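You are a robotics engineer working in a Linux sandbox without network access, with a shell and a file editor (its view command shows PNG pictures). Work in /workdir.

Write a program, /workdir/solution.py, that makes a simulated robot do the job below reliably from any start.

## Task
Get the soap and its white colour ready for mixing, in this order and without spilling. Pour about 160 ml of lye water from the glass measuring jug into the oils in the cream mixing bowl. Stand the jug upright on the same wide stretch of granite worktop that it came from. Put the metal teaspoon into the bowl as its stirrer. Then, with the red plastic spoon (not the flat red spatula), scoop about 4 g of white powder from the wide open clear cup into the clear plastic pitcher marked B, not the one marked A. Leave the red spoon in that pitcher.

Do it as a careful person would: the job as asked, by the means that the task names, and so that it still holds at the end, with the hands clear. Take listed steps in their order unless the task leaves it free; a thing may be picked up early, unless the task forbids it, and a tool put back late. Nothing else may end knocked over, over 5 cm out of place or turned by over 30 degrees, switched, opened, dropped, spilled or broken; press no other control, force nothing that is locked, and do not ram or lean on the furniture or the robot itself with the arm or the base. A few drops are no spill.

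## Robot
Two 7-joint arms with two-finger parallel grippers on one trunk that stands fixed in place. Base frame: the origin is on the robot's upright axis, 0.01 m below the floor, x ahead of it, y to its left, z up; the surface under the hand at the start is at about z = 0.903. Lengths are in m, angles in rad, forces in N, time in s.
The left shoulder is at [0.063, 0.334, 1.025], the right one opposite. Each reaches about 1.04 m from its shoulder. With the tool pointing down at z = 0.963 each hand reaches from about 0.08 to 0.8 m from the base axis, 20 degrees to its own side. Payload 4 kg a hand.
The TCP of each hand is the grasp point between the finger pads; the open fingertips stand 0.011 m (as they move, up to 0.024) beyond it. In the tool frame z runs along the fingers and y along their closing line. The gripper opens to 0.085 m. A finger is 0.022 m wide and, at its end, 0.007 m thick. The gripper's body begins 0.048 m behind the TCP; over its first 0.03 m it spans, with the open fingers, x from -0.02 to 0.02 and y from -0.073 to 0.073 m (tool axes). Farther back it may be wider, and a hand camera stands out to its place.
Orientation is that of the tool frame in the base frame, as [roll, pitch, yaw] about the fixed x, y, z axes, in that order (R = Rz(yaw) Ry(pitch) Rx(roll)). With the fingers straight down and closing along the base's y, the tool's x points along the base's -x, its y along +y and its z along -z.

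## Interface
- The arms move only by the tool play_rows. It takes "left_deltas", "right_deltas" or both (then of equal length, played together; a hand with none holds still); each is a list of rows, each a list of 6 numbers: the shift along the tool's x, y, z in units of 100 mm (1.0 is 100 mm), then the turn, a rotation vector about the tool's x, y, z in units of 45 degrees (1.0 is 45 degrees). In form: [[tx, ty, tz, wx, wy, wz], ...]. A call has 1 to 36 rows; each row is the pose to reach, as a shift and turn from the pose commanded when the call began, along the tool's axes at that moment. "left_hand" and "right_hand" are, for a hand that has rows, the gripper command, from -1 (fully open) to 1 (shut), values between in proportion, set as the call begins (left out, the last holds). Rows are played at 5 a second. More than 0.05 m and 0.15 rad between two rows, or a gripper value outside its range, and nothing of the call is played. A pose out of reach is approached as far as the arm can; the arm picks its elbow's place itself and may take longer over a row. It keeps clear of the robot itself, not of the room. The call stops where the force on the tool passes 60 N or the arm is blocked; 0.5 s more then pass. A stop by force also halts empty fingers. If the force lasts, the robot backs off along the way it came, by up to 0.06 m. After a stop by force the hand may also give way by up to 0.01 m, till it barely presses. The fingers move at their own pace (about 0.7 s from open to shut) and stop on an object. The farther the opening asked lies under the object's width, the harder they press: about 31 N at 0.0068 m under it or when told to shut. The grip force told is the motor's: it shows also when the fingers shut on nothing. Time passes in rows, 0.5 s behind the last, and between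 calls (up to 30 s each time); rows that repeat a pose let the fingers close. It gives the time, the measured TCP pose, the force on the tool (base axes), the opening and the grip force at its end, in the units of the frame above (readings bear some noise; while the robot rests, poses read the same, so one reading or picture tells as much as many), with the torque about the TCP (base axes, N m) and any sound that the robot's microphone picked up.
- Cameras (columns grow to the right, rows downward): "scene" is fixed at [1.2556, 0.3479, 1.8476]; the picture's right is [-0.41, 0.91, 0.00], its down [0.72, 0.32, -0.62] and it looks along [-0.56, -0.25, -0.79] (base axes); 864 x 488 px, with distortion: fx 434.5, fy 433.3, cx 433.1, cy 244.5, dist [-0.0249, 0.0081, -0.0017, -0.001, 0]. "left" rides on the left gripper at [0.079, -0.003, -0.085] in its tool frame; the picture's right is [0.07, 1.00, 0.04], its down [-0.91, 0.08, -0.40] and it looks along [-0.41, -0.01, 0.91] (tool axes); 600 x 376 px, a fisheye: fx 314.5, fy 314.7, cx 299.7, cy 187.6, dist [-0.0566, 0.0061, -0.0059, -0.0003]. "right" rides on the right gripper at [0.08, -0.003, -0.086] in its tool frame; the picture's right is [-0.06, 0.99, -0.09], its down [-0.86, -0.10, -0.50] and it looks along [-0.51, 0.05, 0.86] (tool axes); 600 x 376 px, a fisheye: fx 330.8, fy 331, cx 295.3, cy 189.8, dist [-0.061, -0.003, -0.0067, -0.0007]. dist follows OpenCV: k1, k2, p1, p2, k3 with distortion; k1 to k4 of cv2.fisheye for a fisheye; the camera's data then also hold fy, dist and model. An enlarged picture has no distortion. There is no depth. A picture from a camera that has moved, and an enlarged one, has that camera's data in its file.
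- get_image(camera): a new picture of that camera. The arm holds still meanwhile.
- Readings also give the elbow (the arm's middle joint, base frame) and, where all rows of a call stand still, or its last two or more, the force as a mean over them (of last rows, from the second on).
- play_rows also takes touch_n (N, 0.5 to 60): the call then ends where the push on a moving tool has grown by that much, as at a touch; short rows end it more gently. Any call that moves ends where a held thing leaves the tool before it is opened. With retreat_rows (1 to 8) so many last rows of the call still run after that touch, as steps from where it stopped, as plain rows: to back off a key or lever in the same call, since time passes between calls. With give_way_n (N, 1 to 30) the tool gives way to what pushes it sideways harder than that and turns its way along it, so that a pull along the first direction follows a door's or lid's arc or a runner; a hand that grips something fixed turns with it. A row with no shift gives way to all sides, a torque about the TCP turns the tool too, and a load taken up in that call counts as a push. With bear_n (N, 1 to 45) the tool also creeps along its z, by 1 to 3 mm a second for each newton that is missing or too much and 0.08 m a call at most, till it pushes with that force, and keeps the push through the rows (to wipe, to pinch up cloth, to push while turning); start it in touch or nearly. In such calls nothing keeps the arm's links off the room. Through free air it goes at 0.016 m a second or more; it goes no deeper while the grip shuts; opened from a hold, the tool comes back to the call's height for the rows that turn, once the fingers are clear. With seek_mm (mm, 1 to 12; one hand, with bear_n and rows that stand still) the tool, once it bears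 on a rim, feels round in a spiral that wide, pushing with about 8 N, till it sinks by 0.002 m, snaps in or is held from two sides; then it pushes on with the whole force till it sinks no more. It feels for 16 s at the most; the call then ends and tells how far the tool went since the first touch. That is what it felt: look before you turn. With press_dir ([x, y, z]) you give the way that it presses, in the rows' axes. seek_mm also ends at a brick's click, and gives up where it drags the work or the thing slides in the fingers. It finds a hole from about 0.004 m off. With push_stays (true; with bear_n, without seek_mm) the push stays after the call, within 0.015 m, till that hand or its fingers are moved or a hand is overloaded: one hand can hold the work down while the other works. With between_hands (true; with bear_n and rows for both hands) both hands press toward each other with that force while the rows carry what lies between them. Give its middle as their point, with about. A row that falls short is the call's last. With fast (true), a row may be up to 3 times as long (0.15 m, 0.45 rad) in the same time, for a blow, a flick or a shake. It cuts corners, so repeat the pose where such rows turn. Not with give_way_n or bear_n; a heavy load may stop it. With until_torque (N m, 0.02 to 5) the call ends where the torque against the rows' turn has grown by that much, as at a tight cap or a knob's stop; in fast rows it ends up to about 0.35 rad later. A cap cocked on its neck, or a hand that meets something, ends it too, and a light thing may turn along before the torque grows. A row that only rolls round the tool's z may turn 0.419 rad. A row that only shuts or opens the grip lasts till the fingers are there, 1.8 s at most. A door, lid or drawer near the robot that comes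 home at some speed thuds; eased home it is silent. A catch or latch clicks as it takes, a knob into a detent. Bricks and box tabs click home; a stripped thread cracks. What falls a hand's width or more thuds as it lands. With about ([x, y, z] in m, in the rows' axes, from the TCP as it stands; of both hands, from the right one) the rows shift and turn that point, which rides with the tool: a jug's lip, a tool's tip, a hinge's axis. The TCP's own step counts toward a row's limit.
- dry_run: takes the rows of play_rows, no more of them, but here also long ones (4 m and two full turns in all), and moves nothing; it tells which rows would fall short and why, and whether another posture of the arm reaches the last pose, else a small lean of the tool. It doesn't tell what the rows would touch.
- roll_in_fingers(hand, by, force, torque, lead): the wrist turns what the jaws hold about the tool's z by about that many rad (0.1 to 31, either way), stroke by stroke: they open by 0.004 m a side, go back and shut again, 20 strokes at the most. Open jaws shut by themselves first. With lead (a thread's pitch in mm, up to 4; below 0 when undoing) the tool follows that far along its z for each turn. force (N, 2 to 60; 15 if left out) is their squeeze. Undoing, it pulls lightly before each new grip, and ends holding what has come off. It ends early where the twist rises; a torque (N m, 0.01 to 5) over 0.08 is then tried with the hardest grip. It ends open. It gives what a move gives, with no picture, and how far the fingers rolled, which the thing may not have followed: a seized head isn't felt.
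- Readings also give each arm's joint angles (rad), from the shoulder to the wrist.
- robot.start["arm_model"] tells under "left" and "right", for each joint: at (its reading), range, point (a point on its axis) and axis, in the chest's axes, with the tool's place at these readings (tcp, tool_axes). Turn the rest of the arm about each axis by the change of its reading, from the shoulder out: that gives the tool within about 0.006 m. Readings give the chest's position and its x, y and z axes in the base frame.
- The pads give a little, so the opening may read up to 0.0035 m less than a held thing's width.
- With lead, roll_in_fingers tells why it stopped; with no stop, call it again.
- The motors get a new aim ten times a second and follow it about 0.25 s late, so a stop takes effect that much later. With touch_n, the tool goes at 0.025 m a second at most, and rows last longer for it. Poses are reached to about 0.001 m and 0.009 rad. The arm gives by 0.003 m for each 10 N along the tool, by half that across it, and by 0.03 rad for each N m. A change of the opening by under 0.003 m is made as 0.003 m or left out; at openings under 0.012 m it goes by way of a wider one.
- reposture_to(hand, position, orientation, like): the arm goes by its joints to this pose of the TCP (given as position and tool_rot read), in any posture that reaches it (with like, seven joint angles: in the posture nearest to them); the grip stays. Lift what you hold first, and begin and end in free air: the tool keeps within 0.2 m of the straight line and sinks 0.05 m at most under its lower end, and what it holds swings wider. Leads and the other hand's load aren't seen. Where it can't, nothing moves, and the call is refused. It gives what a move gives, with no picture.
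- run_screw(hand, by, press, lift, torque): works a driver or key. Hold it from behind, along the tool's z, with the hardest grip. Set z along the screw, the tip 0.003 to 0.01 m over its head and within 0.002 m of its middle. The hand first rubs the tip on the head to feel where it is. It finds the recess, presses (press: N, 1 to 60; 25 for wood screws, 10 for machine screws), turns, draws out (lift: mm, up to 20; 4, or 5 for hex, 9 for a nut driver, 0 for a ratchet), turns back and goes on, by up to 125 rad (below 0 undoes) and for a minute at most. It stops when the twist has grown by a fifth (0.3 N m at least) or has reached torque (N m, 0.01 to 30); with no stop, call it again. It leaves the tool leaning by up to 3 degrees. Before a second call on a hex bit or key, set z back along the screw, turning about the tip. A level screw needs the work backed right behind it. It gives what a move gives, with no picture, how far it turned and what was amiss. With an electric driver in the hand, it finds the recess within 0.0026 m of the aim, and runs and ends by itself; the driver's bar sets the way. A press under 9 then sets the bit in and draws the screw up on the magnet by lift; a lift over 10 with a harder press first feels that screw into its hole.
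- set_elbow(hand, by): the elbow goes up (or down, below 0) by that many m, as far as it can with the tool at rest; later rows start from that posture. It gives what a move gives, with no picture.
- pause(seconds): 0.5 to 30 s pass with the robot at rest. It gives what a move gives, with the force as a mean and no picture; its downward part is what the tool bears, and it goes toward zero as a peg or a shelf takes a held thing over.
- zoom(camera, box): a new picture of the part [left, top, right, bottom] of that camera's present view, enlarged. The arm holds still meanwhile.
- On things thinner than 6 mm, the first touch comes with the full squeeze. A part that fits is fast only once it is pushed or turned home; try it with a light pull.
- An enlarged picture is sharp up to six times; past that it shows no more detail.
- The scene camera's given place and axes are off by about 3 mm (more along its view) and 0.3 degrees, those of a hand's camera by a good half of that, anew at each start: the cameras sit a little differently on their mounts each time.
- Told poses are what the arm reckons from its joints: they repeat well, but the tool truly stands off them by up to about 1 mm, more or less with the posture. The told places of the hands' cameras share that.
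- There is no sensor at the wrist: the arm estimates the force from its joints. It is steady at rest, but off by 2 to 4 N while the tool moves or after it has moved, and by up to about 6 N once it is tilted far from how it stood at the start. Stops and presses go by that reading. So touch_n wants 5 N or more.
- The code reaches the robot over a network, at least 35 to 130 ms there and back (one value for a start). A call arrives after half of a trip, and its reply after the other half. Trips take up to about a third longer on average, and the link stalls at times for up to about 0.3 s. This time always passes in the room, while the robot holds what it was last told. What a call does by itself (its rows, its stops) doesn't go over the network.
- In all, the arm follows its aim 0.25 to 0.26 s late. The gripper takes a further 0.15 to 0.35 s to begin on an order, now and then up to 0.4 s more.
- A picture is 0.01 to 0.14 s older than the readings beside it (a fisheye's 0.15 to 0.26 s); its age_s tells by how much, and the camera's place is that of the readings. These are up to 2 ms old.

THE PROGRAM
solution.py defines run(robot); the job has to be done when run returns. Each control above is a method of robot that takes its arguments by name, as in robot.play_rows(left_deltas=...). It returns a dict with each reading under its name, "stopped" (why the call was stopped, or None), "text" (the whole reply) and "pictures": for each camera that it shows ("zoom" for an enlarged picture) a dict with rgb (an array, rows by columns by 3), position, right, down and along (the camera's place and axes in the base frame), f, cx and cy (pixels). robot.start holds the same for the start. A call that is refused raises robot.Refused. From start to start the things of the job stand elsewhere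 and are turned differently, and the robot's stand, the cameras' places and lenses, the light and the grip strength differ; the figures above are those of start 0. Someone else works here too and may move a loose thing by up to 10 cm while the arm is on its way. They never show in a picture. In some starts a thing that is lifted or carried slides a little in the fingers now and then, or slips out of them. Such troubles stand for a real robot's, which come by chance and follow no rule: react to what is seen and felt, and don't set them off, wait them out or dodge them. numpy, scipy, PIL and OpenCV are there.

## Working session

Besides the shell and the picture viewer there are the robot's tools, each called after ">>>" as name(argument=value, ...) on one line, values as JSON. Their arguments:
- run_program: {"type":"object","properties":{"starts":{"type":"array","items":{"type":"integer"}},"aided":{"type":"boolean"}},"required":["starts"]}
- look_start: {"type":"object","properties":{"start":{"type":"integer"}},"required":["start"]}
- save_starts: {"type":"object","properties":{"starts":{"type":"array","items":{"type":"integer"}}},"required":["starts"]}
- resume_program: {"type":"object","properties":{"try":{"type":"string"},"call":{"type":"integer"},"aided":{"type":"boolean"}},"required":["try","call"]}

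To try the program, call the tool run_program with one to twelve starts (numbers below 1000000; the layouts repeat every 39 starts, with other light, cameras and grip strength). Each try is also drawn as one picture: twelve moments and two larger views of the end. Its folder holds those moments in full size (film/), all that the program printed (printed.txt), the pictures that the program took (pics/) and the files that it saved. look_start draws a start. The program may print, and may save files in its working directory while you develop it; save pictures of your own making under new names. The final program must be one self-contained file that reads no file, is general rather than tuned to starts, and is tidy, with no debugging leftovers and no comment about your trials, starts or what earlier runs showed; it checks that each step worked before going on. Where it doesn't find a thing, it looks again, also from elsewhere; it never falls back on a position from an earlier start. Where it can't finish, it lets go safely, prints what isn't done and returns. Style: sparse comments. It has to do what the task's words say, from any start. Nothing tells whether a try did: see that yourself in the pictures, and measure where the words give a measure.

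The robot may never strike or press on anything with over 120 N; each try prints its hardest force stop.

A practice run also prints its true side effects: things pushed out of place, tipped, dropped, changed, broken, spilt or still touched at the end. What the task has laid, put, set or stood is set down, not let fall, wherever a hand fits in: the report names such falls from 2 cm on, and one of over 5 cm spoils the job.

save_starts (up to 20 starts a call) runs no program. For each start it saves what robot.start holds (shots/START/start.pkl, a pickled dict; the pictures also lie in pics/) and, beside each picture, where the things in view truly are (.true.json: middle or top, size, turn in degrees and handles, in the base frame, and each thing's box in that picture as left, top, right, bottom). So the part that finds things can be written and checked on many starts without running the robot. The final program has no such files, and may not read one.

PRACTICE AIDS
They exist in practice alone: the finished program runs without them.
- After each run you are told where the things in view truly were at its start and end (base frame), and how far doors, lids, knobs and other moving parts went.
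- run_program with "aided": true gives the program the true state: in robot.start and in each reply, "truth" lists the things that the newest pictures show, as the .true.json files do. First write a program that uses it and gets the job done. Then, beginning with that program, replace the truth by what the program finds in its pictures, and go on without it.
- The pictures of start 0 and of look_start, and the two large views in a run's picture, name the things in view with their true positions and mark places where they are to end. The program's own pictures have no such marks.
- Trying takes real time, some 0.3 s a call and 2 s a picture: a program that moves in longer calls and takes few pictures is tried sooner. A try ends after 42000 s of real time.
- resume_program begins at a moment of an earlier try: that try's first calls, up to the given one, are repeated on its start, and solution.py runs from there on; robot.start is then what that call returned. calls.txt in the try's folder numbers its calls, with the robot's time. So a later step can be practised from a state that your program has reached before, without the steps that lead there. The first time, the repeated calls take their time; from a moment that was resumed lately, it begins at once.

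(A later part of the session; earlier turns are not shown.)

View /workdir/v/a.png

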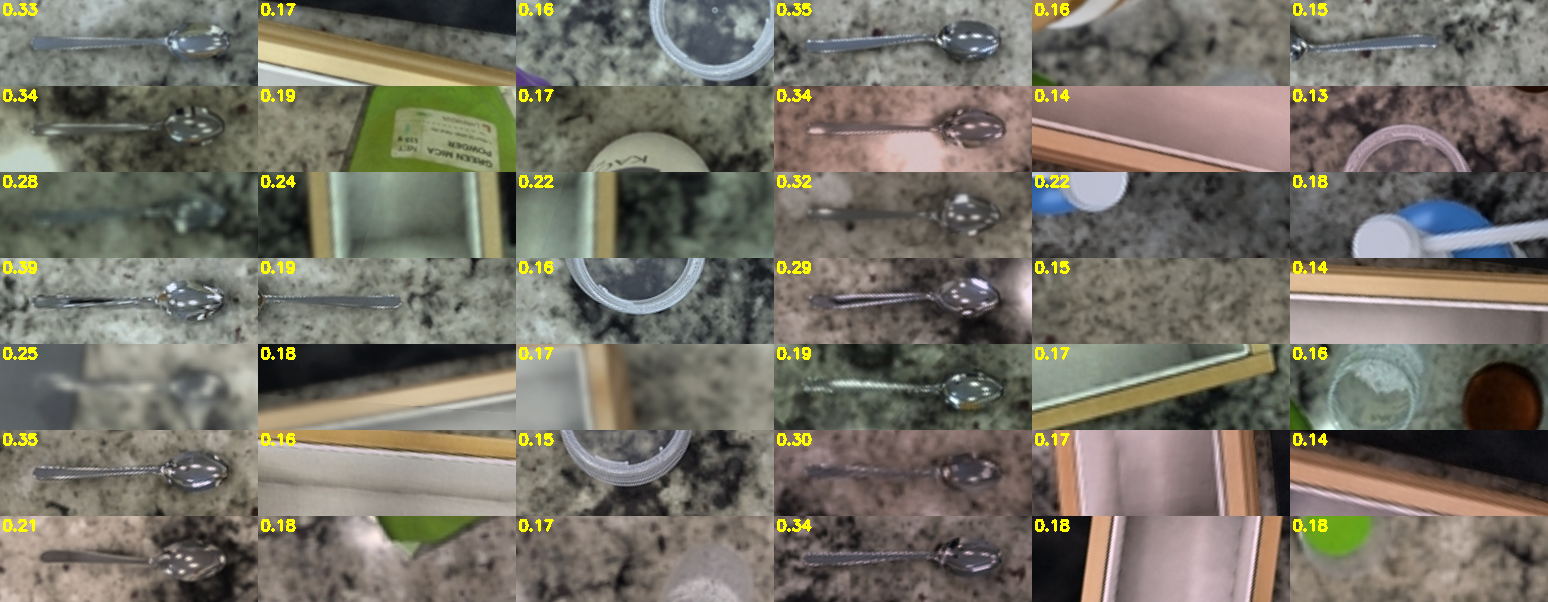

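```bash
cd /workdir && ls -la . src exp dev && wc -l src/*.py
```

```text
.:
total 96
drwxr-xr-x 11 agent agent  4096 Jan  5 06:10 .
drwxr-xr-x 22 root  root   4096 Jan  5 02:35 ..
-rw-r--r--  1 agent agent   291 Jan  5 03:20 build.py
drwxr-xr-x  2 agent agent  4096 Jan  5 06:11 cache
drwxr-xr-x  2 agent agent  4096 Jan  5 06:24 dev
drwxr-xr-x  2 agent agent  4096 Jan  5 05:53 exp
drwxr-xr-x  2 agent agent  4096 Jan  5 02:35 pics
drwxr-xr-x 35 agent agent  4096 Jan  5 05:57 runs
drwxr-xr-x 41 agent agent  4096 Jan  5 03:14 shots
-rw-r--r--  1 agent agent 35749 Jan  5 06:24 solution.py
drwxr-xr-x  2 agent agent  4096 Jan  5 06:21 src
drwxr-xr-x  3 agent agent  4096 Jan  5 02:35 start0
-rw-r--r--  1 agent agent   612 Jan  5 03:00 tools_list.py
drwxr-xr-x  2 agent agent  4096 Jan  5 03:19 v

dev:
total 80
drwxr-xr-x  2 agent agent  4096 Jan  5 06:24 .
drwxr-xr-x 11 agent agent  4096 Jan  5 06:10 ..
-rw-r--r--  1 agent agent  2970 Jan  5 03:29 common.py
-rw-r--r--  1 agent agent  1886 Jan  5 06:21 data.py
-rw-r--r--  1 agent agent  1768 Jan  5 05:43 fake.py
-rw-r--r--  1 agent agent  1212 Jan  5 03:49 feas.py
-rw-r--r--  1 agent agent  1042 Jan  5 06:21 findtest.py
-rw-r--r--  1 agent agent 35749 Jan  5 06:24 lib.py
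-rw-r--r--  1 agent agent  1733 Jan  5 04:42 logger.py
-rw-r--r--  1 agent agent   613 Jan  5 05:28 pics.py
-rw-r--r--  1 agent agent   562 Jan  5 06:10 prep.py
-rw-r--r--  1 agent agent  1021 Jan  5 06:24 teatest.py

exp:
total 48
drwxr-xr-x  2 agent agent 4096 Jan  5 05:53 .
drwxr-xr-x 11 agent agent 4096 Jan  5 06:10 ..
-rw-r--r--  1 agent agent  898 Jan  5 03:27 e1.py
-rw-r--r--  1 agent agent 1236 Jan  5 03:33 e2.py
-rw-r--r--  1 agent agent 2629 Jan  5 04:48 e3.py
-rw-r--r--  1 agent agent 1924 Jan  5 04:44 e4.py
-rw-r--r--  1 agent agent 1659 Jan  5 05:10 e5.py
-rw-r--r--  1 agent agent  665 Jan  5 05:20 e6.py
-rw-r--r--  1 agent agent 3529 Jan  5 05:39 e7.py
-rw-r--r--  1 agent agent 2947 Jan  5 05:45 e8.py
-rw-r--r--  1 agent agent 3042 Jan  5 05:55 e9.py
-rw-r--r--  1 agent agent 3347 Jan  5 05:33 util.py

src:
total 56
drwxr-xr-x  2 agent agent  4096 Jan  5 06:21 .
drwxr-xr-x 11 agent agent  4096 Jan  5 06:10 ..
-rw-r--r--  1 agent agent  2563 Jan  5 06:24 00_base.py
-rw-r--r--  1 agent agent  6278 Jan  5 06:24 05_view.py
-rw-r--r--  1 agent agent  3056 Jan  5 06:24 06_worktop.py
-rw-r--r--  1 agent agent  9170 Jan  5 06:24 07_things.py
-rw-r--r--  1 agent agent   235 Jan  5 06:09 08_world.py
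-rw-r--r--  1 agent agent 14447 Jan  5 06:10 10_arm.py
   95 src/00_base.py
  146 src/05_view.py
   63 src/06_worktop.py
  172 src/07_things.py
    9 src/08_world.py
  275 src/10_arm.py
  760 total
```

```bash
cd /workdir && cat src/00_base.py src/05_view.py src/06_worktop.py
```

```text
"""Soap making: pour lye into the oils, add the stirrer, spoon white powder into pitcher B."""
import copy

import cv2
import numpy as np
from scipy import ndimage, optimize
from scipy.spatial.transform import Rotation

X, Y, Z = np.eye(3)
rad = np.radians


class Trouble(Exception):
    """A step that did not work."""


# ---------------------------------------------------------------- geometry

def unit(v):
    v = np.asarray(v, float)
    return v / (np.linalg.norm(v, axis=-1, keepdims=True) + 1e-12)


def heading(yaw):
    return np.array([np.cos(yaw), np.sin(yaw), 0.0])


def heading_circle(count):
    return np.array([heading(2 * np.pi * k / count) for k in range(count)])


def wrap(angle):
    return (angle + np.pi) % (2 * np.pi) - np.pi


def frame(axes, origin):
    pose = np.eye(4)
    pose[:3, :3], pose[:3, 3] = axes, origin
    return pose


def shift(offset):
    return frame(np.eye(3), offset)


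def turn(rotvec, about=(0.0, 0.0, 0.0)):
    axes = Rotation.from_rotvec(rotvec).as_matrix()
    return frame(axes, about - axes @ about)


def placed(origin, yaw=0.0, pitch=0.0, roll=0.0):
    """A pose whose x axis heads along yaw and dips by pitch."""
    return frame(Rotation.from_euler("xyz", [roll, pitch, yaw]).as_matrix(), origin)


def inverse(pose):
    return frame(pose[:3, :3].T, -pose[:3, :3].T @ pose[:3, 3])


def apply(pose, points):
    return np.asarray(points, float) @ pose[:3, :3].T + pose[:3, 3]


def yaw_of(pose):
    return np.arctan2(-pose[0, 1], pose[1, 1])


def difference(a, b):
    """Shift and rotation vector from pose a to pose b, in a's axes."""
    step = inverse(a) @ b
    return step[:3, 3], Rotation.from_matrix(step[:3, :3]).as_rotvec()


def distance(a, b):
    return tuple(np.linalg.norm(part) for part in difference(a, b))


def between(a, b, share):
    offset, rotvec = difference(a, b)
    return a @ shift(offset * share) @ turn(rotvec * share)


def resample(poses, step=0.04, swing=0.13, count=None, ease=False):
    """Evenly spaced poses along a chain of poses, without the first."""
    spans = [distance(a, b) for a, b in zip(poses, poses[1:])]
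    marks = np.cumsum([0.0] + [max(d / step, w / swing, 1e-6) for d, w in spans])
    count = count or int(np.ceil(marks[-1]))
    pace = np.ones(count)
    if ease:
        pace = np.convolve(pace, np.ones(4))
    at = np.interp(np.cumsum(pace) / pace.sum() * marks[-1], marks, np.arange(len(poses)))
    index = np.minimum(at.astype(int), len(poses) - 2)
    return [between(poses[i], poses[i + 1], s - i) for i, s in zip(index, at)]




# ---------------------------------------------------------------- pictures

def blur(image, sigma):
    return cv2.GaussianBlur(image, (0, 0), sigma)


def grey(rgb):
    return rgb @ np.float32([0.3, 0.45, 0.25])


def shrink(mask, pixels):
    return cv2.erode(mask.astype(np.uint8), np.ones((2 * pixels + 1,) * 2, np.uint8)) > 0


def within(pixels, low, high):
    return cv2.inRange(pixels, tuple(map(float, low)), tuple(map(float, high)))


def summit(values):
    """Where an array peaks, to a fraction of an index."""
    index = np.array(np.unravel_index(np.argmax(values), values.shape))
    place = index.astype(float)
    for axis, step in enumerate(np.eye(values.ndim, dtype=int)):
        if 0 < index[axis] < values.shape[axis] - 1:
            a, b, c = (values[tuple(index + k * step)] for k in (-1, 0, 1))
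            place[axis] += 0.5 * (a - c) / (a - 2 * b + c - 1e-9)
    return place


class Picture:
    """A picture with its lens."""

    def __init__(self, data):
        self.rgb = np.ascontiguousarray(data["rgb"])
        self.size = np.array(self.rgb.shape[1::-1])
        axes = np.array([data["right"], data["down"], data["along"]], float).T
        self.pose = frame(Rotation.from_matrix(axes).as_matrix(), data["position"])
        self.focal = np.float32([data["f"], data.get("fy") or data["f"]])
        self.middle = np.float32([data["cx"], data["cy"]])
        self.dist = None if data.get("dist") is None else [float(k) for k in data["dist"]]
        self.fisheye = data.get("model") == "fisheye"

    def project(self, rays):
        x, y, z = np.moveaxis(np.float32(rays) @ np.float32(self.pose[:3, :3]), -1, 0)
        k = self.dist
        if self.fisheye:
            r = np.sqrt(x * x + y * y) + 1e-9
            angle = np.minimum(np.arctan2(r, z), 1.3)
            s = angle * angle
            scale = np.where(angle > 1.1, 10, angle * (1 + s * (k[0] + s * (k[1] + s * (k[2] + s * k[3]))))) / r
            x, y = x * scale, y * scale
        else:
            x, y = x / np.maximum(z, 1e-4), y / np.maximum(z, 1e-4)
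            if k is not None:
                s = np.minimum(x * x + y * y, 2.5)
                scale = 1 + s * (k[0] + s * (k[1] + s * k[4]))
                x, y = (x * scale + 2 * k[2] * x * y + k[3] * (s + 2 * x * x),
                        y * scale + k[2] * (s + 2 * y * y) + 2 * k[3] * x * y)
        return np.stack([x, y], axis=-1) * self.focal + self.middle

    def colours(self, pixels):
        return np.float32(cv2.remap(self.rgb, pixels, None, cv2.INTER_LINEAR, borderMode=cv2.BORDER_REPLICATE))


class View:
    """What a camera saw from one place: a whole picture and enlarged parts of it."""

    def __init__(self, camera, data, mounts):
        self.camera, self.mounts = camera, mounts
        self.whole = Picture(data)
        self.parts = []
        self.error = np.zeros(6)
        self.clear = np.ones(self.whole.rgb.shape[:2], np.uint8)

    @property
    def pose(self):
        error = self.mounts[self.camera] + self.error
        return self.whole.pose @ shift(error[:3]) @ turn(error[3:])

    @property
    def eye(self):
        return self.pose[:3, 3]

    def rays(self, points):
        pose = self.pose
        return np.float32(points - pose[:3, 3]) @ np.float32(pose[:3, :3] @ self.whole.pose[:3, :3].T)

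    def project(self, points):
        return self.whole.project(self.rays(points))

    def add(self, part):
        """Takes in an enlarged part, matched to the exposure of the whole."""
        fine = np.float32(np.dstack(np.meshgrid(*np.linspace(0, part.size - 1, 40).T)))
        rays = np.dstack([(fine - part.middle) / part.focal, np.ones((40, 40))]) @ part.pose[:3, :3].T
        pixels = self.whole.project(rays)
        gain = np.median((self.whole.colours(pixels) + 1) / (part.colours(fine) + 1), axis=(0, 1))
        self.parts.append(((pixels.min(axis=(0, 1)), pixels.max(axis=(0, 1))), gain, part))

    def hide(self, centres, radii):
        """Marks what balls of the robot cover."""
        circle = heading_circle(16)[:, :2]
        for ray, radius in zip(centres - self.eye, radii):
            length = np.linalg.norm(ray)
            if length > radius + 0.005 and ray @ self.whole.pose[:3, 2] > 0.25 * length:
                across = np.linalg.svd(ray[None])[2][1:] * radius / np.sqrt(1 - (radius / length) ** 2)
                outline = self.whole.project(ray + circle @ across).clip(-2000, 2000)
                cv2.fillPoly(self.clear, [np.int32(outline)], 0)

    def without(self, things):
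        """This view with what the things cover left out."""
        view = copy.copy(self)
        view.clear = self.clear.copy()
        for thing in things:
            outline = np.int32(self.project(thing.hull()).clip(-2000, 2000))
            cv2.fillConvexPoly(view.clear, cv2.convexHull(outline), 0)
        return view

    def sample(self, points, sharp=True):
        """Colours at a grid of points, and their detail in pixels a mm (zero where they weren't seen)."""
        rays = self.rays(points)
        pixels = self.whole.project(rays)
        seen = cv2.remap(self.clear, pixels, None, cv2.INTER_NEAREST) > 0
        rgb, focal = self.whole.colours(pixels), np.full(seen.shape, self.whole.focal[0])
        for box, gain, part in self.parts if sharp else ():
            left, top, width, height = cv2.boundingRect(within(pixels, *box))
            if width:
                window = np.s_[top:top + height, left:left + width]
                fine = part.project(rays[window])
                inside = within(fine, (0, 0), part.size - 1) > 0
                np.copyto(rgb[window], part.colours(fine) * gain, where=inside[..., None])
                focal[window][inside] = part.focal[0]
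        return rgb, seen * focal / np.sqrt(np.einsum("ijk,ijk->ij", rays, rays)) / 1000


class Grid:
    """Square cells over a level rectangle; rows run along x and columns along y."""

    def __init__(self, low, high, cell):
        self.low, self.cell = np.array(low[:2], float), cell
        self.xy = np.stack(np.meshgrid(*(np.arange(low[i], high[i], cell) for i in (0, 1)), indexing="ij"), axis=-1)
        self.shape = self.xy.shape[:2]

    def at(self, z):
        return np.dstack([self.xy, np.broadcast_to(z, self.shape)])


# ---------------------------------------------------------------- the worktop

AREA = (0.1, -0.66), (0.94, 0.56)


def ridges(rgb, fine=0.7, coarse=3.0):
    """The fine pattern of a picture, with even contrast."""
    light = np.log(grey(rgb) + 25)
    pattern = blur(light, fine) - blur(light, coarse)
    return pattern / np.sqrt(blur(pattern ** 2, 2 * coarse) + 0.03 ** 2)


def grain(view, points, fine=0.8, coarse=3.0, sharp=True):
    rgb, detail = view.sample(points, sharp)
    return ridges(rgb, fine, coarse) * shrink(detail > 0, 1)


def calibrate(views):
    """Finds the worktop's height, and corrects the cameras' places so that its pattern agrees in all views."""
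    grid = Grid(*AREA, 0.004)
    heights = np.arange(0.84, 0.97, 0.003)
    top = max(heights, key=lambda z: (sum(grain(view, grid.at(z), sharp=False) for view in views) ** 2).sum())

    cameras = list(views[0].mounts)
    spread = np.concatenate([[0.01]] + [np.repeat([0.0015, 0.003], 3) * (1 + (c == "scene")) for c in cameras]
                            + [np.repeat([0.0005, 0.001], 3)] * len(views))

    def effects(k, point):
        ray, axes = point - views[k].eye, views[k].pose[:3, :3]
        slope = ray[:2, None] / ray[2]
        row = np.zeros((2, len(spread)))
        row[:, :1] = slope
        for slot in (cameras.index(views[k].camera), len(cameras) + k):
            row[:, 1 + 6 * slot:7 + 6 * slot] = np.c_[np.eye(2), -slope] @ np.c_[axes, np.cross(axes.T, ray).T]
        return row * spread

    grid, half, reach = Grid(*AREA, 0.0015), 18, 11
    points = grid.at(top)
    patterns = [grain(view, points, 1.0, 5.0) for view in views]
    rows, offsets = [], []
    for i in range(half + reach, grid.shape[0] - half - reach, 2 * half):
        for j in range(half + reach, grid.shape[1] - half - reach, 2 * half):
            wide = [p[i - half - reach:i + half + reach, j - half - reach:j + half + reach] for p in patterns]
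            near = sorted((k for k in range(len(views)) if wide[k].all()),
                          key=lambda k: np.linalg.norm(views[k].eye - points[i, j]))
            for k in near[1:]:
                match = cv2.matchTemplate(wide[k], wide[near[0]][reach:-reach, reach:-reach], cv2.TM_CCOEFF_NORMED)
                if match.max() > 0.75:
                    rows.append(effects(near[0], points[i, j]) - effects(k, points[i, j]))
                    offsets.append((summit(match) - reach) * grid.cell)
    if len(rows) < 30:
        raise Trouble("the worktop was not found")
    rows, offsets = np.vstack(rows), np.concatenate(offsets)
    errors = np.zeros(len(spread))
    for tolerance in np.geomspace(0.01, 0.0004, 10):
        weights = 1 / (1 + ((rows @ errors - offsets) / tolerance) ** 2) ** 2 / 0.0004 ** 2
        errors = np.linalg.solve(rows.T * weights @ rows + np.eye(len(spread)), rows.T * weights @ offsets)
    errors *= spread
    for error, target in zip(errors[1:].reshape(-1, 6), list(views[0].mounts.values()) + [v.error for v in views]):
        target += error
    return top + errors[0]
```

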